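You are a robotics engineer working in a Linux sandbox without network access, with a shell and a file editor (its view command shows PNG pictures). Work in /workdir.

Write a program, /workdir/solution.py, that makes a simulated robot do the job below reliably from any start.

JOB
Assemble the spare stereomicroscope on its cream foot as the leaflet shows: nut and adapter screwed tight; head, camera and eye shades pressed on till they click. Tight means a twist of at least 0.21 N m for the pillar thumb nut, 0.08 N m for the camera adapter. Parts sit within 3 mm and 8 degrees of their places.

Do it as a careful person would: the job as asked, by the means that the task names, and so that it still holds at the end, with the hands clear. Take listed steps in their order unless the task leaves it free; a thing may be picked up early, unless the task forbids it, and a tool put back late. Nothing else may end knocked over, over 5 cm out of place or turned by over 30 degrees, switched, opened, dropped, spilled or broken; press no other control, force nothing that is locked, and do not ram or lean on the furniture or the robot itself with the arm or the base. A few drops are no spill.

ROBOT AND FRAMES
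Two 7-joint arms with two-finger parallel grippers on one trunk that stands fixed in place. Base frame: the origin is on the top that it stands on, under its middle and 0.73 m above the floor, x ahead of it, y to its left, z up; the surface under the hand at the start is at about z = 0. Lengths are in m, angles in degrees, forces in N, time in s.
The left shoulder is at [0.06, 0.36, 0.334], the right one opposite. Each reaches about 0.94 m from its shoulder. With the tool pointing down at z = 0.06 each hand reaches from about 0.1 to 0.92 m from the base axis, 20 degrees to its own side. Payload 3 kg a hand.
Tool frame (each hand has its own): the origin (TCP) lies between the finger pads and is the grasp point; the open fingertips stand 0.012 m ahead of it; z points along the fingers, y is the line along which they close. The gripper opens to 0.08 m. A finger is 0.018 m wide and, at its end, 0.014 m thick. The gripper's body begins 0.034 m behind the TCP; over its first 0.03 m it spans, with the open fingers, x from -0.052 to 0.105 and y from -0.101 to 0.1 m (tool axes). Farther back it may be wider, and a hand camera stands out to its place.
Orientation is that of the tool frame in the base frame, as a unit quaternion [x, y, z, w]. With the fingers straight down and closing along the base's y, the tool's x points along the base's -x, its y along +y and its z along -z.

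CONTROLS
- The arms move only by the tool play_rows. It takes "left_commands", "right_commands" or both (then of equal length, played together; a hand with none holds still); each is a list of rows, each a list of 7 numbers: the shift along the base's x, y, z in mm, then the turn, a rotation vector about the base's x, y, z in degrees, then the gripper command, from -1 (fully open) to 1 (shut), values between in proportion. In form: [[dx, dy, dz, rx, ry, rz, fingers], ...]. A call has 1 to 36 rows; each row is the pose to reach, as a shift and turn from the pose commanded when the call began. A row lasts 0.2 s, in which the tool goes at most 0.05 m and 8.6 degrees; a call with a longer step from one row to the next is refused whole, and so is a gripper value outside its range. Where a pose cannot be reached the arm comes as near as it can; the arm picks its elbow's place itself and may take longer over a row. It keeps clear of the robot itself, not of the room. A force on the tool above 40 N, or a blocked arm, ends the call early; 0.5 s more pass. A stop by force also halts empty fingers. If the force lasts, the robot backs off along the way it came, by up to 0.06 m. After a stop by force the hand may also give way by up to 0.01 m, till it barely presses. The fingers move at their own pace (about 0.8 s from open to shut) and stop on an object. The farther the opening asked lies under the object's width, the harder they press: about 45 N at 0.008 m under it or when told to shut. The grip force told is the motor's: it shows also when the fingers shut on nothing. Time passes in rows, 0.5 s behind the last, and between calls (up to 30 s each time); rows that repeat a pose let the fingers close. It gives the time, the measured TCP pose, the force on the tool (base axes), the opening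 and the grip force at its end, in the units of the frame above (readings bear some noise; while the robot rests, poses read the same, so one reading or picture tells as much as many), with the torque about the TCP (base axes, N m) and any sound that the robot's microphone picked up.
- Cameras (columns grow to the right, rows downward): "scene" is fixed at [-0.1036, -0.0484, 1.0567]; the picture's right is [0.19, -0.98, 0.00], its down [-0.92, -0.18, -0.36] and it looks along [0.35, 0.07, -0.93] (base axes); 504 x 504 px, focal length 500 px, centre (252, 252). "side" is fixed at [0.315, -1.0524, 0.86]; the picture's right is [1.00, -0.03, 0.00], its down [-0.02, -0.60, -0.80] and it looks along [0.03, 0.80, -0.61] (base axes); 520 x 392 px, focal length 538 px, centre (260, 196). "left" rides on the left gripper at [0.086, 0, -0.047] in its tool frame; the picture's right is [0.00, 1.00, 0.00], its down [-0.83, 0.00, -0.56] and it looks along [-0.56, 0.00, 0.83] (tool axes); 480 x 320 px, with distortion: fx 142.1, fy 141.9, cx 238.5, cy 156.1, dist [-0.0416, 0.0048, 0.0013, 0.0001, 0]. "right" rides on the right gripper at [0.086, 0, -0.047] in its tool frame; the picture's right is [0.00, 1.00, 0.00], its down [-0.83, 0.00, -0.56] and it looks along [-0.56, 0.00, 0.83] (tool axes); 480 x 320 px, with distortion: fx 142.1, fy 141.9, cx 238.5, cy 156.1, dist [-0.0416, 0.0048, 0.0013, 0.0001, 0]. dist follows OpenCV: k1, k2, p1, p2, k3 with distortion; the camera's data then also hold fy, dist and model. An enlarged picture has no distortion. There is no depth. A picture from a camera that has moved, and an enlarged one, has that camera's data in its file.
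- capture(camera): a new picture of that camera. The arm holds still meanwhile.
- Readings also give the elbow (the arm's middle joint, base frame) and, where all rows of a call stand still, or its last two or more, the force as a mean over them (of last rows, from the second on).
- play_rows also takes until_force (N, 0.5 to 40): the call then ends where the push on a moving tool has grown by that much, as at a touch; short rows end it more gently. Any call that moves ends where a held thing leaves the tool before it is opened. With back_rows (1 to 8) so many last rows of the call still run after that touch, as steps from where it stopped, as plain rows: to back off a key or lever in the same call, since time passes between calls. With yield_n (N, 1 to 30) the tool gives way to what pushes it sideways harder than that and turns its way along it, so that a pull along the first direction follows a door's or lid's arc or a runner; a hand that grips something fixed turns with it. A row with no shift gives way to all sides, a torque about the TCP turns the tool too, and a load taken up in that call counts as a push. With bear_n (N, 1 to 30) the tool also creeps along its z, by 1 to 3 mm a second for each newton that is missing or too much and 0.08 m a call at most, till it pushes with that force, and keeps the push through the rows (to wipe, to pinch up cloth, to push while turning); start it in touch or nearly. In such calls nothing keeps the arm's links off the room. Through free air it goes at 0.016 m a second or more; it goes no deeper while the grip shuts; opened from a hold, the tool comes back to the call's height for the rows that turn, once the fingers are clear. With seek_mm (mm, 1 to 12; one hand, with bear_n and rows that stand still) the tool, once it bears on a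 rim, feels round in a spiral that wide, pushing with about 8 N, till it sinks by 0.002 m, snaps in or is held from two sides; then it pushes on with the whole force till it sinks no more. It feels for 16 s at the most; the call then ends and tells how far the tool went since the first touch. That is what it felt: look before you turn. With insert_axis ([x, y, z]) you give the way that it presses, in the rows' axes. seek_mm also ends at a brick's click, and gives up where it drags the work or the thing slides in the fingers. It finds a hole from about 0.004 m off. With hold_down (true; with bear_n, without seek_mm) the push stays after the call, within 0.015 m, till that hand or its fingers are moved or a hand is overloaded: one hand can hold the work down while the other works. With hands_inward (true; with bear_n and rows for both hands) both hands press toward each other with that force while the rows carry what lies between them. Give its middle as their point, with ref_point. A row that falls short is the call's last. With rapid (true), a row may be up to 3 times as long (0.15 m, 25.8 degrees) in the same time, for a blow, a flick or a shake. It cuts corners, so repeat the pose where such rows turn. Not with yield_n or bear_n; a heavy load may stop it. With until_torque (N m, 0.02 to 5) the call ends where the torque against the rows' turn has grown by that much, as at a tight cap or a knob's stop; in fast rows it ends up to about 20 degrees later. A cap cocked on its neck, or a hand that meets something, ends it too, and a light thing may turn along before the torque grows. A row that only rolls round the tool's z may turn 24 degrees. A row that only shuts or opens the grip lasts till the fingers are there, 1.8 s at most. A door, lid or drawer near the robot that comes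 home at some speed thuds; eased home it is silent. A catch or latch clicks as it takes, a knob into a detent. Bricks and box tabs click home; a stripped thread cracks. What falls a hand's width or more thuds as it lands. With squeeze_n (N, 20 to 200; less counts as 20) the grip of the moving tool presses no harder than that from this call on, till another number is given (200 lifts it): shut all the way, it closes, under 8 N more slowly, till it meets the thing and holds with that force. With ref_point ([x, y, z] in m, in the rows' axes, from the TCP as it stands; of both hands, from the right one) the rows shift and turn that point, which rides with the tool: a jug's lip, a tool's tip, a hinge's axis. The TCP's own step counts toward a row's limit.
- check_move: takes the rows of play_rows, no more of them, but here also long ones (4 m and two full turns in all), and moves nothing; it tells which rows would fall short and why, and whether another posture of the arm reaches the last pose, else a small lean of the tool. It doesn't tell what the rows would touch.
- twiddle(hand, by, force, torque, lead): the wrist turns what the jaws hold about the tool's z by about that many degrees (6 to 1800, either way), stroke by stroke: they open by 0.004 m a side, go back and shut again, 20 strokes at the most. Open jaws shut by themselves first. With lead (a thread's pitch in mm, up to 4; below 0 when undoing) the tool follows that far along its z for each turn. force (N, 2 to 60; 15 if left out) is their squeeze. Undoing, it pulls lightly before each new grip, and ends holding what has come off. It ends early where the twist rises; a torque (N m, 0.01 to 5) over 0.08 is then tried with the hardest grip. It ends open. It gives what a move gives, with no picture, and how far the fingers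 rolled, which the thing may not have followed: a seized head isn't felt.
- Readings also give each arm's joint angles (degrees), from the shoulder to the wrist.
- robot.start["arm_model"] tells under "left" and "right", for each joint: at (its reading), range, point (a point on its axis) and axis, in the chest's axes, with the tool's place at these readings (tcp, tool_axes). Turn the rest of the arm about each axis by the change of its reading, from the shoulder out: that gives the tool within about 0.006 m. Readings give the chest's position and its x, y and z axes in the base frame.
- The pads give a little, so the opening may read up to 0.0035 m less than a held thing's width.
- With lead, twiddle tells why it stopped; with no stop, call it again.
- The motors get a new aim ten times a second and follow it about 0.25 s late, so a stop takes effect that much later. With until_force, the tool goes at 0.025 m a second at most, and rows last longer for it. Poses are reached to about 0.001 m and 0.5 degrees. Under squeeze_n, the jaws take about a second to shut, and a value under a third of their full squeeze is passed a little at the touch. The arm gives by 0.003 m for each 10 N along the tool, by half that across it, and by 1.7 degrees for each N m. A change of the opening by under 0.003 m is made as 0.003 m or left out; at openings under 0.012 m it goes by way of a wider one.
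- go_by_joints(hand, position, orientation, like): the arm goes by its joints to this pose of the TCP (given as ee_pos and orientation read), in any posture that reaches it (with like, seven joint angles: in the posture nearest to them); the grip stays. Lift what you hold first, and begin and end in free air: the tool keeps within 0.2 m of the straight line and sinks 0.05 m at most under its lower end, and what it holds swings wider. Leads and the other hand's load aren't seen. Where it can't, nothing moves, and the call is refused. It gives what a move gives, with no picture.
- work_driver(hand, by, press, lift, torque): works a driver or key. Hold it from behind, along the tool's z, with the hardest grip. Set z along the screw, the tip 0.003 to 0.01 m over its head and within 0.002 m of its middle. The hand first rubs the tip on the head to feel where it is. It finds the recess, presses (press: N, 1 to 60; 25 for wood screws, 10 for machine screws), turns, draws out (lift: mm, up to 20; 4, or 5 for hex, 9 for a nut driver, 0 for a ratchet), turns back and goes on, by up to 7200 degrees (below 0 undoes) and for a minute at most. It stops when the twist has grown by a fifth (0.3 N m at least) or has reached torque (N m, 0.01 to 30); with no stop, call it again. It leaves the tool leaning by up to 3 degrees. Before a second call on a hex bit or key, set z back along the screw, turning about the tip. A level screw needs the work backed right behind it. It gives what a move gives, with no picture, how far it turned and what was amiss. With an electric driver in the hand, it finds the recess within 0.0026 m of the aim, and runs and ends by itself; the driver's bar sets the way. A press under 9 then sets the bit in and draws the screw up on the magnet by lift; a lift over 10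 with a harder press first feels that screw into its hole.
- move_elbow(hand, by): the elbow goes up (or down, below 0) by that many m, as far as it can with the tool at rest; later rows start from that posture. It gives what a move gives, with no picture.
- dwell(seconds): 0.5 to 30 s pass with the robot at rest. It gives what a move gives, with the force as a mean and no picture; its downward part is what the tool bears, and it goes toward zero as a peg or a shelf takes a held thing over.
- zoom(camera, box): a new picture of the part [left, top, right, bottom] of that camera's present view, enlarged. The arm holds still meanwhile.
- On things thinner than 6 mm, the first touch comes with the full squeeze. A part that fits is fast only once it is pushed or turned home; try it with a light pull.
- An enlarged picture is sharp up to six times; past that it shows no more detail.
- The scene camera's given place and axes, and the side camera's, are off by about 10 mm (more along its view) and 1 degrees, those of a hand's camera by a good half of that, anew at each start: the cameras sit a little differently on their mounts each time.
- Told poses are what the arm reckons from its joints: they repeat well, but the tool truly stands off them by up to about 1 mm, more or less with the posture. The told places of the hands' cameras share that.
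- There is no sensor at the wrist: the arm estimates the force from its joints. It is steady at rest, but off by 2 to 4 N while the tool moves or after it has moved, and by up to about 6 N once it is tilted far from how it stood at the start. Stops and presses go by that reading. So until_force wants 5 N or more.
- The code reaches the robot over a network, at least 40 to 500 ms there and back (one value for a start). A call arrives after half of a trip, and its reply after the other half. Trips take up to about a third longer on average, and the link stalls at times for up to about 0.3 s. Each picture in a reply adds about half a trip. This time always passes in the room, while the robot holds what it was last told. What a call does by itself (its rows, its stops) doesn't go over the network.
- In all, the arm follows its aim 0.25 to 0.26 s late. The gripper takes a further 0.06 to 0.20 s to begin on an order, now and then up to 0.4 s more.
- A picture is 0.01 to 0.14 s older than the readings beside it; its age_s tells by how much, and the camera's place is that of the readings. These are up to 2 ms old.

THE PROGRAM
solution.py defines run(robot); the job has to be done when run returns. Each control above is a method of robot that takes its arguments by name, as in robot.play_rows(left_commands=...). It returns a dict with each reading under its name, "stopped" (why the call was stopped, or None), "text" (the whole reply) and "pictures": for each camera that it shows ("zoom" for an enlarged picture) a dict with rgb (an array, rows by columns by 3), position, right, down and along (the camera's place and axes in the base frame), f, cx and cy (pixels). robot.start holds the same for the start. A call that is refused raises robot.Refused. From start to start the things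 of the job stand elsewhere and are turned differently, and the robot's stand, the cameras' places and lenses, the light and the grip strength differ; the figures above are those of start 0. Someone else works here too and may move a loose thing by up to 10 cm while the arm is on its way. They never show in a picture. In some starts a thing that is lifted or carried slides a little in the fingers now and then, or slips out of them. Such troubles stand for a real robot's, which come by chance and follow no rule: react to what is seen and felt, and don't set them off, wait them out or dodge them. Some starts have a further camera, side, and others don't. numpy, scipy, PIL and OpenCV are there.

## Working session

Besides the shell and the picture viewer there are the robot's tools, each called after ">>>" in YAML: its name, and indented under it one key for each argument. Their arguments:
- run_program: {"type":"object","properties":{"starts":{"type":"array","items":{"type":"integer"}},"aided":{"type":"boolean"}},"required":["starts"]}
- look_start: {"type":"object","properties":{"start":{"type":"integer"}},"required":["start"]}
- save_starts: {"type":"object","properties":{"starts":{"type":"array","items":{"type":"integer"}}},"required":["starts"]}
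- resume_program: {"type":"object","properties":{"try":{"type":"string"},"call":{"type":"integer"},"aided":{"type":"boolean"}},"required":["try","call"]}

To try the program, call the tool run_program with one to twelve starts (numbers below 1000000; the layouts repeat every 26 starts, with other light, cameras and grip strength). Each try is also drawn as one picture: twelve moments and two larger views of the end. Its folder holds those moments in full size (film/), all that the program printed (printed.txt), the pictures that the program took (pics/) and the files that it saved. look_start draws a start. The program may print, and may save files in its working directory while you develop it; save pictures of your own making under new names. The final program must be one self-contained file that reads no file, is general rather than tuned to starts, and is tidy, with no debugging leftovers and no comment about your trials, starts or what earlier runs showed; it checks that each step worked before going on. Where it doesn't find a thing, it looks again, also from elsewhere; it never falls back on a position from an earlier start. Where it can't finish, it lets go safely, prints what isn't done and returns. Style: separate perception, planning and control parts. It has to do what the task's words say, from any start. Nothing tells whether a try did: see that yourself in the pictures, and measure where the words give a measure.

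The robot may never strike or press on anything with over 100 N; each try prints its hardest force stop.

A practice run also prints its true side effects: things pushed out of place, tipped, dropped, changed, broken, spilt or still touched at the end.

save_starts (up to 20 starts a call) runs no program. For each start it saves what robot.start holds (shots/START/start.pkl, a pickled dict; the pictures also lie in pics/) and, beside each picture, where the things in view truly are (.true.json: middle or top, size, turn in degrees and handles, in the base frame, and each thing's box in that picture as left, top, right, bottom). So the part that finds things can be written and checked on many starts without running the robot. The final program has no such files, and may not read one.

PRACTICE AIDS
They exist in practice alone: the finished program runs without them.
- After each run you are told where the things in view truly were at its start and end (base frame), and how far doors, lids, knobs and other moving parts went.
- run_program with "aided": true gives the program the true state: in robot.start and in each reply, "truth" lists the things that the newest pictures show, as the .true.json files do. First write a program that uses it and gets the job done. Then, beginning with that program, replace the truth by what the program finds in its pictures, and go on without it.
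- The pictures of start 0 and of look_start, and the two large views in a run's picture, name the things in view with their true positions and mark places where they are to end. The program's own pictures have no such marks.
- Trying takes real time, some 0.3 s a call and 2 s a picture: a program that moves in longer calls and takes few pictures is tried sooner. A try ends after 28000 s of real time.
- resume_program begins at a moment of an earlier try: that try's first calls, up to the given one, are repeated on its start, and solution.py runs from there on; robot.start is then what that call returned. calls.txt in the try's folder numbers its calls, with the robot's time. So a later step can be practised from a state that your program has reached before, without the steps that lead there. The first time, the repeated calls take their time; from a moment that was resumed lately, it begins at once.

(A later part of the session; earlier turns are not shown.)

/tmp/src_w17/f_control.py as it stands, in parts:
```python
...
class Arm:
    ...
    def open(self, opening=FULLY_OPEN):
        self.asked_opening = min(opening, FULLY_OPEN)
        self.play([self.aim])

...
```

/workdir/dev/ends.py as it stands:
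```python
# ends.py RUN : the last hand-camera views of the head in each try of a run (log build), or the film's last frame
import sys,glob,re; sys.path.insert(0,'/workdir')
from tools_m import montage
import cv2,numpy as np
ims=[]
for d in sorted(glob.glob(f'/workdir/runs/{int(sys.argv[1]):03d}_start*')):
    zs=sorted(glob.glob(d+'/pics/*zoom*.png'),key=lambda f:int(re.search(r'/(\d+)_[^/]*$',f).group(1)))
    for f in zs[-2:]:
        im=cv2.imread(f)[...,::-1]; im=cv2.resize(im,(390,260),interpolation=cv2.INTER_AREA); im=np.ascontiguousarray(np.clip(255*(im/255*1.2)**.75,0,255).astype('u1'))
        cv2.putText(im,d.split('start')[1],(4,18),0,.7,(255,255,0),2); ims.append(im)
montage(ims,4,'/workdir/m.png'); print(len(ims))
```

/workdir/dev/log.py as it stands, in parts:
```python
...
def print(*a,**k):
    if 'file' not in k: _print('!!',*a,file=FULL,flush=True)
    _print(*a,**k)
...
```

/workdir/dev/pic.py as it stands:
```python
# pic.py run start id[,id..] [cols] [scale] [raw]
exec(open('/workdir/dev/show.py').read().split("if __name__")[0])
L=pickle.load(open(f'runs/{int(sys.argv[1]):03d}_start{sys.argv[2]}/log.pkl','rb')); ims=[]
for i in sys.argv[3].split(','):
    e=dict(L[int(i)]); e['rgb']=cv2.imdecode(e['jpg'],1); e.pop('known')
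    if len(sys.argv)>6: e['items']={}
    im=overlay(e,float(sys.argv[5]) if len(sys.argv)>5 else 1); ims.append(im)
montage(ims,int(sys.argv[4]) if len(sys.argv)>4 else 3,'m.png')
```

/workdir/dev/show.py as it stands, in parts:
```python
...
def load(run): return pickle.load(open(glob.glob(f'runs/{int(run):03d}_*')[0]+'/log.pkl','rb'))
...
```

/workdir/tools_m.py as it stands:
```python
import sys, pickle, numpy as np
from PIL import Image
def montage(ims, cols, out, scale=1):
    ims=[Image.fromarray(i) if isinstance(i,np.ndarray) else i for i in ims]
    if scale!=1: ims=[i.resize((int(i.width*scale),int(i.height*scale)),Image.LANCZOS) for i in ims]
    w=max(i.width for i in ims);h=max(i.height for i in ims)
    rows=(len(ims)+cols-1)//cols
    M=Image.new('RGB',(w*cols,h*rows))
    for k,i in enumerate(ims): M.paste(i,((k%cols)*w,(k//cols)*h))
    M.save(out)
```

>>> run_program:
  starts: [53,54,55,57,58,59,60,61]

```text
start 53: the program ran to its end; ended at 1565 s after 766 calls; force stops 0; side effects: none; picture: runs/085_start53/film.png
truly, at the start (base frame, m): microscope foot middle [0.378, -0.018, 0.076], turned -89.0 degrees; stage disc middle [0.135, 0.245, 0.005], turned -140.0 degrees; stage clip middle [0.249, 0.254, 0.009], turned 64.0 degrees; stage clip middle [0.299, 0.114, 0.009], turned 109.0 degrees; stop collar middle [0.236, -0.037, 0.012], turned 179.0 degrees; focus arm middle [0.387, 0.225, 0.024], turned -90.0 degrees; blue focus wheel middle [0.508, 0.268, 0.01], turned -113.0 degrees; blue focus wheel middle [0.221, 0.183, 0.01], turned -138.0 degrees; yellow-banded light ring middle [0.177, -0.131, 0.018], turned -89.0 degrees; zoom objective middle [0.126, 0.029, 0.044], turned -41.0 degrees; ribbed zoom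 ring middle [0.173, -0.231, 0.01], turned 178.0 degrees; eyepiece middle [0.425, 0.147, 0.025], turned 179.0 degrees; eyepiece middle [0.211, 0.058, 0.025], turned 3.0 degrees; pillar thumb nut middle [0.305, 0.407, 0.01], turned 12.0 degrees; binocular head middle [0.341, -0.173, 0.035], turned -104.0 degrees; camera adapter middle [0.449, -0.269, 0.015], turned 171.0 degrees
truly, at the end (base frame, m): microscope foot middle [0.378, -0.017, 0.076], turned -89.0 degrees; stage disc middle [0.351, -0.018, 0.021], turned 70.0 degrees; stage clip middle [0.359, 0.019, 0.029], turned -90.0 degrees; stage clip middle [0.359, -0.054, 0.029], turned 91.0 degrees; stop collar middle [0.435, -0.017, 0.078], turned -89.0 degrees; focus arm middle [0.387, -0.016, 0.114], turned -90.0 degrees; blue focus wheel middle [0.435, -0.049, 0.116], turned 180.0 degrees; blue focus wheel middle [0.435, 0.015, 0.116], turned 180.0 degrees; yellow-banded light ring middle [0.35, -0.017, 0.12], turned -135.0 degrees; zoom objective middle [0.35, -0.017, 0.138], turned -115.0 degrees; ribbed zoom ring middle [0.35, -0.018, 0.158], turned -166.0 degrees; eyepiece middle [0.317, -0.048, 0.236], turned -147.0 degrees; eyepiece middle [0.316, 0.012, 0.236], turned 94.0 degrees; pillar thumb nut middle [0.435, -0.017, 0.147], turned 157.0 degrees; binocular head middle [0.344, -0.018, 0.203], turned -89.0 degrees; camera adapter middle [0.363, -0.017, 0.229], turned -146.0 degrees
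The microscope is assembled.

start 54: the program ran to its end; ended at 1985 s after 1111 calls; force stops 0; side effects: none; picture: runs/085_start54/film.png
truly, at the start (base frame, m): microscope foot middle [0.374, 0.145, 0.076], turned -88.0 degrees; stage disc middle [0.198, 0.2, 0.005], turned 8.0 degrees; stage clip middle [0.492, 0.44, 0.009], turned 49.0 degrees; stop collar middle [0.249, 0.297, 0.012], turned -51.0 degrees; focus arm middle [0.373, 0.377, 0.024], turned -109.0 degrees; blue focus wheel middle [0.265, 0.475, 0.01], turned 3.0 degrees; blue focus wheel middle [0.399, 0.472, 0.01], turned 170.0 degrees; yellow-banded light ring middle [0.294, -0.129, 0.018], turned -18.0 degrees; zoom objective middle [0.127, -0.176, 0.044], turned -17.0 degrees; ribbed zoom ring middle [0.155, 0.024, 0.01], turned 63.0 degrees; eyepiece middle [0.511, -0.084, 0.025], turned -102.0 degrees; eyepiece middle [0.377, -0.253, 0.025], turned -145.0 degrees; pillar thumb nut middle [0.355, 0.534, 0.01], turned 12.0 degrees; binocular head middle [0.369, -0.016, 0.035], turned -14.0 degrees; camera adapter middle [0.44, -0.231, 0.015], turned -174.0 degrees; red camera module middle [0.45, -0.136, 0.017], turned -167.0 degrees
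truly, at the end (base frame, m): microscope foot middle [0.374, 0.145, 0.076], turned -87.0 degrees; stage disc middle [0.348, 0.145, 0.021], turned -49.0 degrees; stage clip middle [0.356, 0.108, 0.029], turned 93.0 degrees; stop collar middle [0.431, 0.148, 0.078], turned 93.0 degrees; focus arm middle [0.383, 0.146, 0.114], turned -87.0 degrees; blue focus wheel middle [0.433, 0.116, 0.116], turned -177.0 degrees; blue focus wheel middle [0.43, 0.18, 0.116], turned -177.0 degrees; yellow-banded light ring middle [0.347, 0.144, 0.12], turned -71.0 degrees; zoom objective middle [0.346, 0.144, 0.138], turned -28.0 degrees; ribbed zoom ring middle [0.346, 0.143, 0.158], turned 86.0 degrees; eyepiece middle [0.314, 0.113, 0.236], turned -100.0 degrees; eyepiece middle [0.312, 0.173, 0.236], turned -124.0 degrees; pillar thumb nut middle [0.431, 0.148, 0.147], turned -174.0 degrees; binocular head middle [0.34, 0.144, 0.203], turned -88.0 degrees; camera adapter middle [0.359, 0.145, 0.229], turned 151.0 degrees; red camera module middle [0.359, 0.145, 0.258], turned 105.0 degrees
stop collar: the stop collar sits 4 mm high and 0 degrees off
stop collar: the stop collar sits 3 mm high and 0 degrees off
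stop collar: the stop collar sits 3 mm high and 0 degrees off
focus wheel: the left arm was held up: stopped in row 3 (left hand): the held thing left the tool; the commanded pose is now the measured one
zoom ring: the right arm was held up: stopped in row 7 (right hand): the held thing left the tool; the commanded pose is now the measured one
binocular head: the left arm was held up: stopped in row 8 (left hand): the held thing left the tool; the commanded pose is now the measured one
The microscope is assembled.

start 55: the program ran to its end; ended at 1966 s after 894 calls; force stops 0; side effects: none; picture: runs/085_start55/film.png
truly, at the start (base frame, m): microscope foot middle [0.338, 0.072, 0.076], turned -96.0 degrees; stage disc middle [0.153, 0.177, 0.005], turned 172.0 degrees; stage clip middle [0.25, 0.277, 0.009], turned 164.0 degrees; stage clip middle [0.333, 0.486, 0.009], turned 72.0 degrees; stop collar middle [0.276, 0.356, 0.012], turned 174.0 degrees; focus arm middle [0.413, 0.225, 0.024], turned -88.0 degrees; blue focus wheel middle [0.168, 0.298, 0.01], turned -144.0 degrees; blue focus wheel middle [0.437, 0.342, 0.01], turned 140.0 degrees; yellow-banded light ring middle [0.183, 0.0, 0.018], turned -165.0 degrees; zoom objective middle [0.161, -0.235, 0.044], turned -169.0 degrees; ribbed zoom ring middle [0.524, -0.397, 0.01], turned -57.0 degrees; eyepiece middle [0.35, -0.234, 0.025], turned 89.0 degrees; eyepiece middle [0.269, -0.241, 0.025], turned 13.0 degrees; pillar thumb nut middle [0.348, 0.341, 0.01], turned 31.0 degrees; binocular head middle [0.249, -0.114, 0.035], turned 92.0 degrees; camera adapter middle [0.454, -0.14, 0.015], turned 37.0 degrees
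truly, at the end (base frame, m): microscope foot middle [0.338, 0.072, 0.076], turned -95.0 degrees; stage disc middle [0.311, 0.074, 0.021], turned 75.0 degrees; stage clip middle [0.316, 0.038, 0.029], turned 85.0 degrees; stage clip middle [0.323, 0.11, 0.029], turned -95.0 degrees; stop collar middle [0.395, 0.067, 0.078], turned -95.0 degrees; focus arm middle [0.347, 0.071, 0.114], turned -95.0 degrees; blue focus wheel middle [0.398, 0.099, 0.116], turned 174.0 degrees; blue focus wheel middle [0.392, 0.035, 0.116], turned 175.0 degrees; yellow-banded light ring middle [0.311, 0.074, 0.12], turned -30.0 degrees; zoom objective middle [0.311, 0.074, 0.138], turned -143.0 degrees; ribbed zoom ring middle [0.311, 0.074, 0.158], turned -92.0 degrees; eyepiece middle [0.275, 0.048, 0.236], turned -42.0 degrees; eyepiece middle [0.28, 0.107, 0.236], turned 41.0 degrees; pillar thumb nut middle [0.395, 0.067, 0.147], turned -81.0 degrees; binocular head middle [0.304, 0.075, 0.203], turned -96.0 degrees; camera adapter middle [0.324, 0.073, 0.229], turned 145.0 degrees
stage disc: the right arm was held up: stopped in row 5 (right hand): the held thing left the tool; the commanded pose is now the measured one
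The microscope is assembled.

start 57: the program ran to its end; ended at 1759 s after 841 calls; force stops 0; side effects: none; picture: runs/085_start57/film.png
truly, at the start (base frame, m): microscope foot middle [0.34, 0.04, 0.076], turned -90.0 degrees; stage disc middle [0.034, 0.121, 0.005], turned -164.0 degrees; stage clip middle [0.508, 0.313, 0.009], turned -120.0 degrees; stage clip middle [0.566, 0.289, 0.009], turned -103.0 degrees; stop collar middle [0.52, 0.208, 0.012], turned 42.0 degrees; focus arm middle [0.362, 0.271, 0.024], turned -80.0 degrees; blue focus wheel middle [0.006, 0.229, 0.01], turned -137.0 degrees; blue focus wheel middle [0.394, 0.171, 0.01], turned -160.0 degrees; yellow-banded light ring middle [0.166, -0.24, 0.018], turned 92.0 degrees; zoom objective middle [0.183, -0.064, 0.044], turned -129.0 degrees; ribbed zoom ring middle [0.349, -0.109, 0.01], turned 32.0 degrees; eyepiece middle [0.239, -0.315, 0.025], turned 133.0 degrees; eyepiece middle [0.335, 0.158, 0.025], turned -120.0 degrees; pillar thumb nut middle [0.249, 0.18, 0.01], turned -50.0 degrees; binocular head middle [0.442, -0.267, 0.035], turned -84.0 degrees; camera adapter middle [0.144, 0.068, 0.015], turned -110.0 degrees
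truly, at the end (base frame, m): microscope foot middle [0.34, 0.04, 0.076], turned -90.0 degrees; stage disc middle [0.313, 0.04, 0.021], turned -59.0 degrees; stage clip middle [0.321, 0.003, 0.029], turned 90.0 degrees; stage clip middle [0.321, 0.076, 0.029], turned -92.0 degrees; stop collar middle [0.397, 0.04, 0.078], turned 91.0 degrees; focus arm middle [0.349, 0.039, 0.114], turned -90.0 degrees; blue focus wheel middle [0.397, 0.072, 0.116], turned 0.0 degrees; blue focus wheel middle [0.397, 0.007, 0.116], turned 1.0 degrees; yellow-banded light ring middle [0.313, 0.038, 0.12], turned -158.0 degrees; zoom objective middle [0.313, 0.038, 0.138], turned 139.0 degrees; ribbed zoom ring middle [0.313, 0.038, 0.158], turned -60.0 degrees; eyepiece middle [0.278, 0.009, 0.236], turned 71.0 degrees; eyepiece middle [0.281, 0.069, 0.236], turned -98.0 degrees; pillar thumb nut middle [0.397, 0.04, 0.147], turned -162.0 degrees; binocular head middle [0.306, 0.039, 0.203], turned -92.0 degrees; camera adapter middle [0.326, 0.038, 0.229], turned 162.0 degrees
focus arm: the focus arm is not where it was
The microscope is assembled.

start 58: the program ran to its end; ended at 1511 s after 799 calls; force stops 0; side effects: none; picture: runs/085_start58/film.png
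truly, at the start (base frame, m): microscope foot middle [0.343, 0.055, 0.076], turned -96.0 degrees; stage disc middle [0.131, 0.139, 0.005], turned -67.0 degrees; stage clip middle [0.22, 0.148, 0.009], turned -84.0 degrees; stage clip middle [0.305, 0.184, 0.009], turned 146.0 degrees; stop collar middle [0.18, 0.015, 0.012], turned -139.0 degrees; focus arm middle [0.378, 0.328, 0.024], turned 107.0 degrees; blue focus wheel middle [0.052, 0.193, 0.01], turned 38.0 degrees; blue focus wheel middle [0.222, 0.383, 0.01], turned 38.0 degrees; yellow-banded light ring middle [0.164, -0.089, 0.018], turned 16.0 degrees; zoom objective middle [0.175, -0.256, 0.044], turned 10.0 degrees; ribbed zoom ring middle [0.504, -0.403, 0.01], turned 85.0 degrees; eyepiece middle [0.234, -0.167, 0.025], turned -35.0 degrees; eyepiece middle [0.406, -0.093, 0.025], turned 119.0 degrees; pillar thumb nut middle [0.429, 0.236, 0.01], turned 99.0 degrees; binocular head middle [0.332, -0.099, 0.035], turned -87.0 degrees; camera adapter middle [0.052, -0.108, 0.015], turned 44.0 degrees
truly, at the end (base frame, m): microscope foot middle [0.343, 0.055, 0.076], turned -95.0 degrees; stage disc middle [0.316, 0.057, 0.021], turned 63.0 degrees; stage clip middle [0.328, 0.093, 0.029], turned -95.0 degrees; stage clip middle [0.32, 0.021, 0.029], turned 85.0 degrees; stop collar middle [0.399, 0.05, 0.078], turned -95.0 degrees; focus arm middle [0.352, 0.054, 0.114], turned -95.0 degrees; blue focus wheel middle [0.402, 0.082, 0.116], turned -5.0 degrees; blue focus wheel middle [0.396, 0.018, 0.116], turned 175.0 degrees; yellow-banded light ring middle [0.316, 0.058, 0.12], turned 51.0 degrees; zoom objective middle [0.316, 0.058, 0.138], turned 52.0 degrees; ribbed zoom ring middle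 [0.316, 0.058, 0.158], turned 52.0 degrees; eyepiece middle [0.28, 0.031, 0.236], turned -126.0 degrees; eyepiece middle [0.285, 0.091, 0.236], turned 139.0 degrees; pillar thumb nut middle [0.4, 0.05, 0.147], turned -64.0 degrees; binocular head middle [0.309, 0.059, 0.203], turned -95.0 degrees; camera adapter middle [0.329, 0.057, 0.229], turned -173.0 degrees
The microscope is assembled.

start 59: the program ran to its end; ended at 2112 s after 915 calls; force stops 0; side effects: none; picture: runs/085_start59/film.png
truly, at the start (base frame, m): microscope foot middle [0.384, 0.158, 0.076], turned -88.0 degrees; stage disc middle [0.123, 0.473, 0.005], turned -55.0 degrees; stage clip middle [0.148, 0.251, 0.009], turned 140.0 degrees; stage clip middle [0.176, 0.351, 0.009], turned -164.0 degrees; stop collar middle [0.199, 0.073, 0.012], turned -87.0 degrees; focus arm middle [0.536, 0.491, 0.024], turned -179.0 degrees; blue focus wheel middle [0.217, 0.209, 0.01], turned -86.0 degrees; blue focus wheel middle [0.444, 0.432, 0.01], turned 91.0 degrees; yellow-banded light ring middle [0.426, -0.062, 0.018], turned 88.0 degrees; zoom objective middle [0.265, 0.026, 0.044], turned -103.0 degrees; ribbed zoom ring middle [0.062, -0.098, 0.01], turned 67.0 degrees; eyepiece middle [0.484, -0.208, 0.025], turned 161.0 degrees; eyepiece middle [0.359, -0.021, 0.025], turned 125.0 degrees; pillar thumb nut middle [0.435, 0.536, 0.01], turned 9.0 degrees; binocular head middle [0.276, 0.325, 0.035], turned 137.0 degrees; camera adapter middle [0.198, -0.036, 0.015], turned 70.0 degrees
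truly, at the end (base frame, m): microscope foot middle [0.385, 0.159, 0.076], turned -87.0 degrees; stage disc middle [0.358, 0.157, 0.021], turned -20.0 degrees; stage clip middle [0.368, 0.122, 0.029], turned 92.0 degrees; stage clip middle [0.364, 0.194, 0.029], turned -87.0 degrees; stop collar middle [0.442, 0.162, 0.078], turned -88.0 degrees; focus arm middle [0.394, 0.16, 0.114], turned -88.0 degrees; blue focus wheel middle [0.441, 0.196, 0.116], turned 2.0 degrees; blue focus wheel middle [0.443, 0.13, 0.116], turned -178.0 degrees; yellow-banded light ring middle [0.357, 0.159, 0.12], turned 47.0 degrees; zoom objective middle [0.357, 0.159, 0.138], turned 170.0 degrees; ribbed zoom ring middle [0.357, 0.159, 0.158], turned 128.0 degrees; eyepiece middle [0.325, 0.127, 0.236], turned 161.0 degrees; eyepiece middle [0.322, 0.187, 0.236], turned -139.0 degrees; pillar thumb nut middle [0.442, 0.162, 0.147], turned -160.0 degrees; binocular head middle [0.35, 0.158, 0.203], turned -87.0 degrees; camera adapter middle [0.37, 0.16, 0.229], turned -146.0 degrees
stage clip: the stage clip is not where it was
The microscope is assembled.

start 60: the program ran to its end; ended at 1855 s after 921 calls; force stops 1, the hardest at 40 N; side effects: none; picture: runs/085_start60/film.png
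truly, at the start (base frame, m): microscope foot middle [0.361, 0.01, 0.076], turned -90.0 degrees; stage disc middle [0.309, 0.42, 0.005], turned -173.0 degrees; stage clip middle [0.159, 0.083, 0.009], turned 131.0 degrees; stage clip middle [0.469, 0.345, 0.009], turned 10.0 degrees; stop collar middle [0.327, -0.127, 0.012], turned -127.0 degrees; focus arm middle [0.291, 0.292, 0.024], turned 129.0 degrees; blue focus wheel middle [0.471, 0.42, 0.01], turned 67.0 degrees; blue focus wheel middle [0.089, 0.128, 0.01], turned 117.0 degrees; yellow-banded light ring middle [0.257, 0.139, 0.018], turned 118.0 degrees; zoom objective middle [0.213, -0.033, 0.044], turned -3.0 degrees; ribbed zoom ring middle [0.194, -0.27, 0.01], turned -145.0 degrees; eyepiece middle [0.525, -0.271, 0.025], turned 127.0 degrees; eyepiece middle [0.44, 0.164, 0.025], turned 123.0 degrees; pillar thumb nut middle [0.341, 0.135, 0.01], turned 169.0 degrees; binocular head middle [0.22, -0.133, 0.035], turned -1.0 degrees; camera adapter middle [0.093, 0.003, 0.015], turned -167.0 degrees
truly, at the end (base frame, m): microscope foot middle [0.362, 0.009, 0.076], turned -91.0 degrees; stage disc middle [0.335, 0.009, 0.021], turned 21.0 degrees; stage clip middle [0.343, 0.045, 0.029], turned -93.0 degrees; stage clip middle [0.341, -0.027, 0.029], turned 93.0 degrees; stop collar middle [0.419, 0.008, 0.078], turned -90.0 degrees; focus arm middle [0.371, 0.008, 0.114], turned -90.0 degrees; blue focus wheel middle [0.419, -0.024, 0.116], turned 0.0 degrees; blue focus wheel middle [0.419, 0.04, 0.116], turned 0.0 degrees; yellow-banded light ring middle [0.335, 0.009, 0.12], turned 67.0 degrees; zoom objective middle [0.335, 0.009, 0.138], turned -75.0 degrees; ribbed zoom ring middle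 [0.335, 0.009, 0.158], turned 51.0 degrees; eyepiece middle [0.302, 0.039, 0.236], turned -57.0 degrees; eyepiece middle [0.301, -0.021, 0.236], turned -1.0 degrees; pillar thumb nut middle [0.419, 0.008, 0.147], turned 101.0 degrees; binocular head middle [0.328, 0.009, 0.203], turned -90.0 degrees; camera adapter middle [0.348, 0.009, 0.229], turned -155.0 degrees
stop collar: the right arm was held up: stopped in row 3 (right hand): the held thing left the tool; the commanded pose is now the measured one
zoom objective: the left arm was held up: stopped in row 7 (left hand): the held thing left the tool; the commanded pose is now the measured one
The microscope is assembled.

start 61: the program ran to its end; ended at 1929 s after 822 calls; force stops 0; side effects: none; picture: runs/085_start61/film.png
truly, at the start (base frame, m): microscope foot middle [0.375, -0.086, 0.076], turned -97.0 degrees; stage disc middle [0.352, 0.063, 0.005], turned 87.0 degrees; stage clip middle [0.211, 0.322, 0.009], turned -24.0 degrees; stage clip middle [0.101, 0.083, 0.009], turned -17.0 degrees; stop collar middle [0.162, -0.007, 0.012], turned -38.0 degrees; focus arm middle [0.426, 0.225, 0.024], turned -19.0 degrees; blue focus wheel middle [0.337, 0.396, 0.01], turned 27.0 degrees; blue focus wheel middle [0.54, 0.267, 0.01], turned 82.0 degrees; yellow-banded light ring middle [0.142, -0.214, 0.018], turned 89.0 degrees; zoom objective middle [0.185, -0.115, 0.044], turned 20.0 degrees; ribbed zoom ring middle [0.176, -0.445, 0.01], turned 40.0 degrees; eyepiece middle [0.5, -0.336, 0.025], turned -180.0 degrees; eyepiece middle [0.42, -0.336, 0.025], turned 101.0 degrees; pillar thumb nut middle [0.439, -0.21, 0.01], turned -148.0 degrees; binocular head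 middle [0.325, -0.274, 0.035], turned -155.0 degrees; camera adapter middle [0.363, -0.403, 0.015], turned -96.0 degrees
truly, at the end (base frame, m): microscope foot middle [0.375, -0.087, 0.076], turned -97.0 degrees; stage disc middle [0.349, -0.083, 0.021], turned 81.0 degrees; stage clip middle [0.361, -0.048, 0.029], turned -98.0 degrees; stage clip middle [0.351, -0.12, 0.029], turned 89.0 degrees; stop collar middle [0.432, -0.093, 0.078], turned -97.0 degrees; focus arm middle [0.384, -0.087, 0.114], turned -97.0 degrees; blue focus wheel middle [0.436, -0.061, 0.116], turned -7.0 degrees; blue focus wheel middle [0.428, -0.125, 0.116], turned -7.0 degrees; yellow-banded light ring middle [0.348, -0.082, 0.12], turned 172.0 degrees; zoom objective middle [0.348, -0.082, 0.138], turned -61.0 degrees; ribbed zoom ring middle [0.348, -0.082, 0.158], turned 3.0 degrees; eyepiece middle [0.318, -0.049, 0.236], turned -3.0 degrees; eyepiece middle [0.311, -0.109, 0.236], turned 67.0 degrees; pillar thumb nut middle [0.432, -0.093, 0.147], turned -6.0 degrees; binocular head middle [0.341, -0.082, 0.203], turned -96.0 degrees; camera adapter middle [0.361, -0.084, 0.229], turned 143.0 degrees
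pillar thumb nut: the pillar thumb nut is not where it was
The microscope is assembled.
```

```bash
cd /workdir && export OMP_NUM_THREADS=1 OPENBLAS_NUM_THREADS=1 && python3 dev/ends.py 85 && cp m.png m85.png; grep -n "v4[0-9]\|v5[0-9]" runs/084_start43/detail.txt | cut -c1-120; python3 dev/pic.py 84 43 42,44,45,46,50,53 3 1.2
```

```text
16
78:    v40 find_loose focus wheel [ 0.1 -0.1 -0.1  0.1 -0.   0.2] 0.65 
79:    v40 bears_out focus wheel [ 0.  -0.1 -0.1  0.1 -0.   0.1] 0.65 col 0.77
82:    v41 find_load focus wheel [-0.4 -0.3 -0.4 -0.   0.2  0.1] 0.62 
83:    v41 find_load focus wheel [-0.5 -0.3 -0.4 -0.   0.3  0.1] 0.62 
84:    v41 find_load focus wheel [-0.5 -0.3 -0.4 -0.   0.3  0.1] 0.62 
85:    v41 find_load focus wheel [-0.5 -0.3 -0.4 -0.   0.3  0.1] 0.62 
87:    v42 find_assembly assembly [ 0.4 -0.2 -0.1 -0.   0.   0. ] 0.72 
88:    v42 find_assembly assembly [ 0.5 -0.3 -0.1 -0.   0.   0.1] 0.71 
89:    v42 find_fitted focus arm [ 0.1  0.4 -0.1  0.1  0.1 -0. ] 0.63 
90:    v43 find_load focus wheel [-0.1 -0.   0.  -0.   0.1  0.1] 0.59 
91:    v43 find_load focus wheel [-0.5 -0.3 -0.4 -0.   0.3  0.1] 0.6 
92:    v43 find_load focus wheel [-0.5 -0.3 -0.4 -0.   0.3  0.1] 0.6 
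93:    v43 find_load focus wheel [-0.5 -0.3 -0.4 -0.   0.3  0.1] 0.6 
95:    v44 find_fitted focus arm [ 0.1 -0.5 -0.3 -0.   0.   0. ] 0.63 
102:    v45 find_assembly assembly [ 0.7  1.  -0.2 -0.   0.  -0. ] 0.68 
103:    v45 find_assembly assembly [ 1.   1.1 -0.1 -0.   0.  -0.2] 0.67 
104:    v46 find_fitted focus arm [-0.   0.3 -0.1  0.1  0.   0.3] 0.62 
105:    v46 find_on_seat focus wheel [-0.1 -0.1 -0.7 -0.6 -0.3  0. ] 0.57 
106:    v46 bears_out focus wheel [-0.   0.  -0.1 -0.   0.  -0.1] 0.59 col 0.92
110:    v47 find_loose light ring [-1.8 -0.5 -0.1  0.  -0.1  0. ] 0.62 
111:    v47 bears_out light ring [ 0.1 -0.  -0.2  0.  -0.1 -0. ] 0.62 col 0.85
112:    v48 find_loose light ring [-0.  -0.  -0.   0.  -0.1 -0. ] 0.55 
113:    v48 bears_out light ring [-0.2 -0.   0.2  0.   0.1  0. ] 0.52 col 0.87
116:    v49 find_load light ring [ 0.1  0.1 -0.1  0.1 -0.   0. ] 0.42 
117:    v49 find_load light ring [ 0.6  0.3 -0.5  0.1  0.3  0. ] 0.43 
118:    v49 find_load light ring [ 0.6  0.3 -0.5  0.   0.3  0. ] 0.42 
119:    v49 find_load light ring [ 0.6  0.3 -0.5  0.   0.3  0. ] 0.42 
121:    v50 find_assembly assembly [ 0.5 -0.8  0.   0.   0.  -0.2] 0.59 
122:    v50 find_assembly assembly [ 0.7 -1.   0.1  0.   0.  -0.7] 0.63 
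123:    v50 find_fitted focus arm [ 0.6 -0.1 -0.   0.   0.  -0.2] 0.53 
124:    v51 find_load light ring [ 0.2  0.1 -0.1  0.   0.2  0. ] 0.47 
125:    v51 find_load light ring [ 0.5  0.2 -0.4  0.   0.3  0. ] 0.46 
126:    v51 find_load light ring [ 0.5  0.2 -0.4  0.   0.3  0. ] 0.45 
127:    v51 find_load light ring [ 0.5  0.2 -0.4  0.   0.3  0. ] 0.45 
129:    v52 find_fitted focus arm [ 0.3  0.1 -0.  -0.  -0.  -0.2] 0.51 
132:    v53 find_assembly assembly [ 0.2 -0.1 -0.  -0.   0.  -0.1] 0.55 
133:    v53 find_assembly assembly [ 0.4 -0.2  0.   0.   0.  -0.6] 0.59 
134:    v54 find_fitted focus arm [ 0.7  0.1  0.1 -0.  -0.  -0.3] 0.55 
135:    v54 find_on_seat light ring [-0.   0.3 -0.6  0.1 -0.1  0. ] 0.7 
136:    v54 bears_out light ring [ 0. -0. -0. -0. -0.  0.] 0.7 col 0.92
```

View /workdir/m85.png

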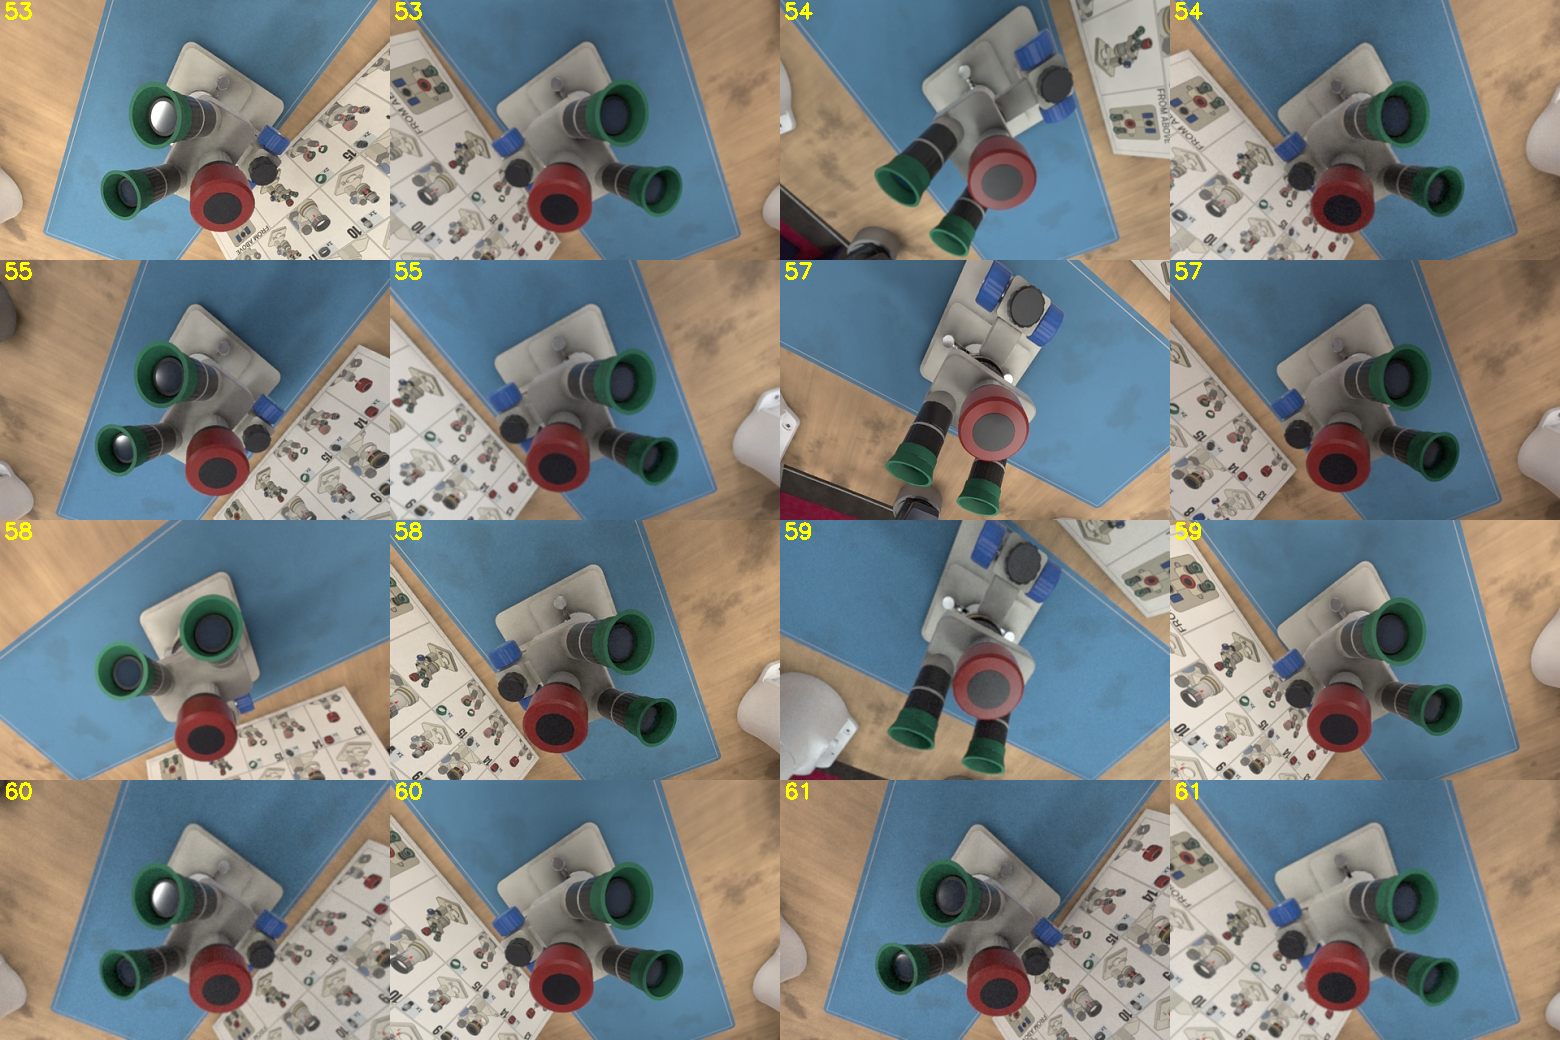

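View /workdir/m.png

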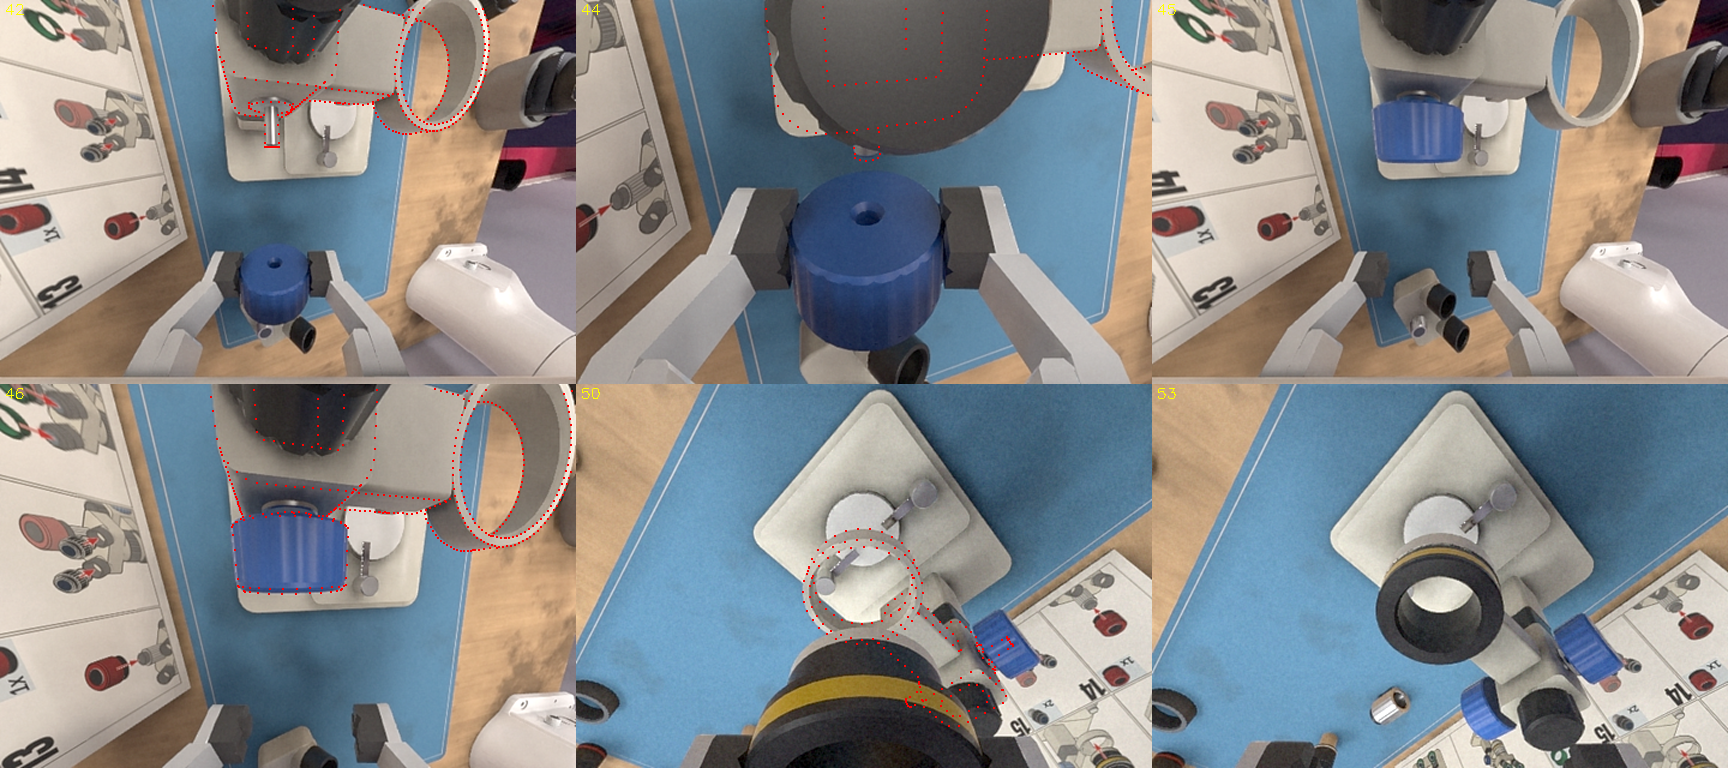

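```bash
cd /workdir && python3 - <<'EOF'
import json
d=json.load(open('shots/0/pics/000_scene.true.json'))
print(type(d), d.keys() if isinstance(d,dict) else len(d))
L=d['things'] if isinstance(d,dict) else d
for t in L:
    if 'wheel' in t['name'] or 'foot' in t['name'] or 'arm' in t['name']: print({k:v for k,v in t.items() if k!='box'})
for k,v in (d.items() if isinstance(d,dict) else ()):
    if k!='things': print(k,str(v)[:600])
EOF
grep -h "ON SEAT focus wheel" runs/079*/detail.txt runs/08[02]*/detail.txt | awk '{print $0}' | sed 's/.*\[//; s/\]//' | awk '{printf "%s ", $3}'; echo; sed -n 131,208p src/b_xkit.py
```

```text
<class 'dict'> dict_keys(['time_s', 'things'])
{'name': 'microscope foot', 'centre': [0.371, 0.078, 0.076], 'size': [0.144, 0.174, 0.152], 'yaw': -73.0, 'tilt': 0, 'foot_top_z': [0.0, 0.152]}
{'name': 'focus arm', 'centre': [0.448, 0.479, 0.024], 'size': [0.076, 0.131, 0.048], 'yaw': -96.0, 'tilt': 0, 'foot_top_z': [0.0, 0.048]}
{'name': 'blue focus wheel', 'centre': [0.335, 0.396, 0.01], 'size': [0.037, 0.037, 0.02], 'yaw': 88.0, 'tilt': 0, 'foot_top_z': [0.0, 0.02]}
{'name': 'blue focus wheel', 'centre': [0.258, 0.377, 0.01], 'size': [0.037, 0.037, 0.02], 'yaw': 79.0, 'tilt': 0, 'foot_top_z': [0.0, 0.02]}
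time_s 0.0
-0.1 -0.5 -0.2 0. -0.3 0.9 -0.6 0.1 0.4 -0. 1.2 -0.5 -1.5 -0. -0.6 -0. 0.1 -0.5 -0.4 -0.6 0.2 -0.5 0.4 -0.8 -0.2 -0.3 -0.7 -1. -0.7 -0.5 -0.3 -0.1 -0.5 -0.1 -1.6 -1. -0.5 -0.2 0.5 -1.7 -0.4 -0.5 0. -1.4 -0.6 0.3 
CLIP = Kind("stage clip", [rod("metal", 8.5, 0, 17.7, bevel=0.8, hole=3.9),
                           rod("metal", 0.1, 6.1, 7.1, core=(13.9, 3.4), at=mm(22))],
            grips(17, (16.5, 18), LEANS, (0, 180)) + grips(17, (21,), LEANS[:3], range(15, 360, 30), cost=1), period=360)
COLLAR = Kind("stop collar", [Solid("black", (1.2, 0), (5.5, 0), (5.5, 23.8), (1.2, 23.8), core=(12.8, 9.8))],
              grips(30.6, (26,), LEANS) + grips(36.6, (26,), LEANS, (90,)), period=180, reversible=True)
FOCUS_ARM = Kind("focus arm", [
    Solid("cream", (0.1, 0), (8, 0), (8, 47.6), (0.1, 47.6), core=(12.2, 9.2)),
    rod("cream", 2, 16.5, 32.9, core=(12.8, 18.7), at=mm(y=-36.2)),
    tube("cream", 26.6, 29.8, 18.9, 33.7, at=mm(y=-84)),
    rod("cream", 1.5, 0, 16.5, core=(8.5, 3.5), at=mm(y=-50)),
    rod("metal", 3, -38, 38, at=AXLES[0]), rod("metal", 9.2, -21.9, 21.9, at=AXLES[0])],
    grips(29.6, (33,), LEANS, (90, -90), at=(0, -36)) + grips(34.4, (48,), LEANS, (0, 180), cost=1)
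    + grips(59.6, (31,), LEANS, (90, -90), at=(0, -84), cost=3), period=360)
NUT = Kind("pillar thumb nut", [rod("black", 15.1, 0, 19, bevel=1.5, hole=6.3)], grips(31, (16.5,), LEANS))
WHEEL = Kind("focus wheel", [
    Solid("blue", (0, 4.2), (4.2, 0), (17.9, 0), (18.7, 0.8), (18.7, 18.5), (17.2, 20), (0, 20)),
    rod("metal", 9, 20, 20.2)],
    grips(37, (18,), (45, 30, 15, 0, -15)))
LIGHT = Kind("light ring", [
    Solid("black", (19.3, 0), (23.5, 0), (25.5, 2), (25.5, 21.5), (29.3, 21.5), (29.3, 35), (20.7, 35), (19.3, 33.4)),
    tube("cream", 25, 25.6, 2.8, 6.6), tube("yellow", 28.8, 29.4, 24.9, 31.2)], grips(58.5, (37,), LEANS))
OBJECTIVE = Kind("zoom objective", [
    rod("black", 18.7, 0, 43), tube("red", 18.2, 18.8, 3.4, 7.4), rod("cream", 26, 43, 52.7),
    rod("metal", 21.3, 52.7, 87, bevel=1.5), rod("glass", 14.9, 87, 87.1)], grips(43, (77,), LEANS))
ZOOM_RING = Kind("zoom ring", [tube("black", 22.7, 27.8, 0, 19.8)], grips(55.5, (18,), LEANS), reversible=True)
HEAD = Kind("binocular head", [
    rod("cream", 9.8, 13.8, 38.7, core=(35, 18)), tube("cream", 22, 26, 0, 13.8),
    rod("metal", 8.8, 38.7, 51.6, bevel=1, at=mm(y=12.1)), rod("glass", 6.8, 51.6, 51.7, at=mm(y=12.1)),
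    *(tube("black", 11.3, 13.8, 3, 23.8, at=pose) for pose in TUBES)],
    grips(55.6, (40,), (0,), (0, 180)), period=360)
ADAPTER = Kind("camera adapter", [rod("metal", 14.2, 0, 31.7), rod("black", 10.8, 31.7, 41, bevel=1)],
               grips(28.5, (21,), (-45, -60, -75, -90, 75, 90), back=4), lies=True)
CAMERA = Kind("camera", [
    tube("black", 12.8, 19.9, 0, 9.5), rod("red", 21.9, 9.5, 33.7, bevel=2), rod("glass", 13, 33.7, 33.9)],
    grips(43.8, (26,), LEANS))
EYEPIECE = Kind("eyepiece", [
    rod("metal", 10, 0, 19.3), rod("black", 14.3, 19.3, 41.2), tube("cream", 13.8, 14.4, 20.7, 22.8),
    rod("black", 12, 41.2, 49, bevel=1.2), rod("glass", 9, 49, 49.1)], grips(28, (37,), LEANS))
SHADE = Kind("eye shade", [Solid("green", (12.3, 0), (15.6, 0), (15.6, 8.2), (18, 17.2), (15.4, 17.2), (12.3, 8.2))],
             grips(36, (16,), LEANS))


@dataclass(eq=False)
class Step:
    """How one part is fitted. Heights are in mm above its seat."""
    kind: Kind
    parent: Kind            # the part that takes it
    seat: np.ndarray        # its pose in the parent's frame
    entry: float            # the height at which it first meets its parent
    action: str = "set"     # set, slide, press or screw
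    stop: float = 0.0       # the height down to which a light push has to bring it
    effort: float = 0.0     # the hardest push in N, or the twist in N m
    pitch: float = 0.0      # of a thread, in mm
    which: int = 0          # of two parents of one kind


LEAFLET = [
    Step(DISC, FOOT, mm(0, -27, 16), 4, stop=2),
    *(Step(CLIP, FOOT, mm(side * 50, -19, 19.5) @ turn(z=90 + side * 90), 12, stop=2) for side in (1, -1)),
    Step(COLLAR, FOOT, mm(0, 57, 66), 86, "slide", 28),
    Step(FOCUS_ARM, FOOT, mm(0, 57, 90), 62, stop=4),
    Step(NUT, FOCUS_ARM, mm(z=48), 14, "screw", 7.8, effort=0.36, pitch=1.25),
    *(Step(WHEEL, FOCUS_ARM, axle @ mm(z=23), 15) for axle in AXLES),
    Step(LIGHT, FOCUS_ARM, mm(0, -84, 12.3), 22, stop=4),
    Step(OBJECTIVE, LIGHT, mm(z=-8), 43, stop=4),
    Step(ZOOM_RING, OBJECTIVE, mm(z=54), 34, stop=4),
    Step(HEAD, OBJECTIVE, mm(z=74), 14, "press", 5, effort=32),
    Step(ADAPTER, HEAD, mm(0, 12.1, 40.3), 11.4, "screw", 2.7, effort=0.22, pitch=1.0),
    Step(CAMERA, ADAPTER, mm(z=31.7), 10, "press", 6.5, effort=30),
    *(Step(EYEPIECE, HEAD, pose @ mm(z=4.5), 20, stop=1) for pose in TUBES),
    *(Step(SHADE, EYEPIECE, mm(z=41.2), 8, "press", 2, effort=22, which=which) for which in (0, 1))]

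HEAD_STEP = next(step for step in LEAFLET if step.kind is HEAD)

SCREWING_GRIPS = {NUT: grips(31, (16.5,))[0], ADAPTER: grips(28.5, (29,))[0]}
STEADYING_GRIPS = [grip for side in (1, -1) for pitch in (-90, -80, -70, -60)
                   for grip in grips(58, (25,), (pitch,), (90 + side * 90,), (side * 38, 0), cost=pitch / 10 + 4.5)]
```

```bash
cd /workdir && python3 -c "
from PIL import Image
im=Image.open('runs/085_start59/film.png'); print(im.size)
"; grep -h -B1 "ON SEAT focus wheel" runs/079*/detail.txt runs/08[02]*/detail.txt >/dev/null; for f in runs/079*/detail.txt runs/08[02]*/detail.txt; do awk '/^== step/{s=$3} (s==6||s==7)&&/feel .* 7 HALT/{l=$0} /ON SEAT focus wheel/{sub(/.*HALT \[/,"",l); split(l,a," "); printf "%s ", a[3]}' $f; done; echo
```

```text
(1280, 1000)
-0.2 -2.2 -0. -1.1 -0.8 -1.5 -0.8 -0.5 -0.8 -1.3 0.6 -1.6 -3.5 -1.6 -1.8 -1.3 -0.4 -1.1 -2.3 -0.7 -1.8 -1.5 -8.5 -1.6 -0.6 -1.3 -1.2 -1.1 -1.1 -0.5 -0.1 -0.2 -1.1 -1.6  -1.2 -0.5 -0.9 -0.9 -0.9 -1.6 -1.4 -0.5 -2.1 -1.2 -1.9 
```

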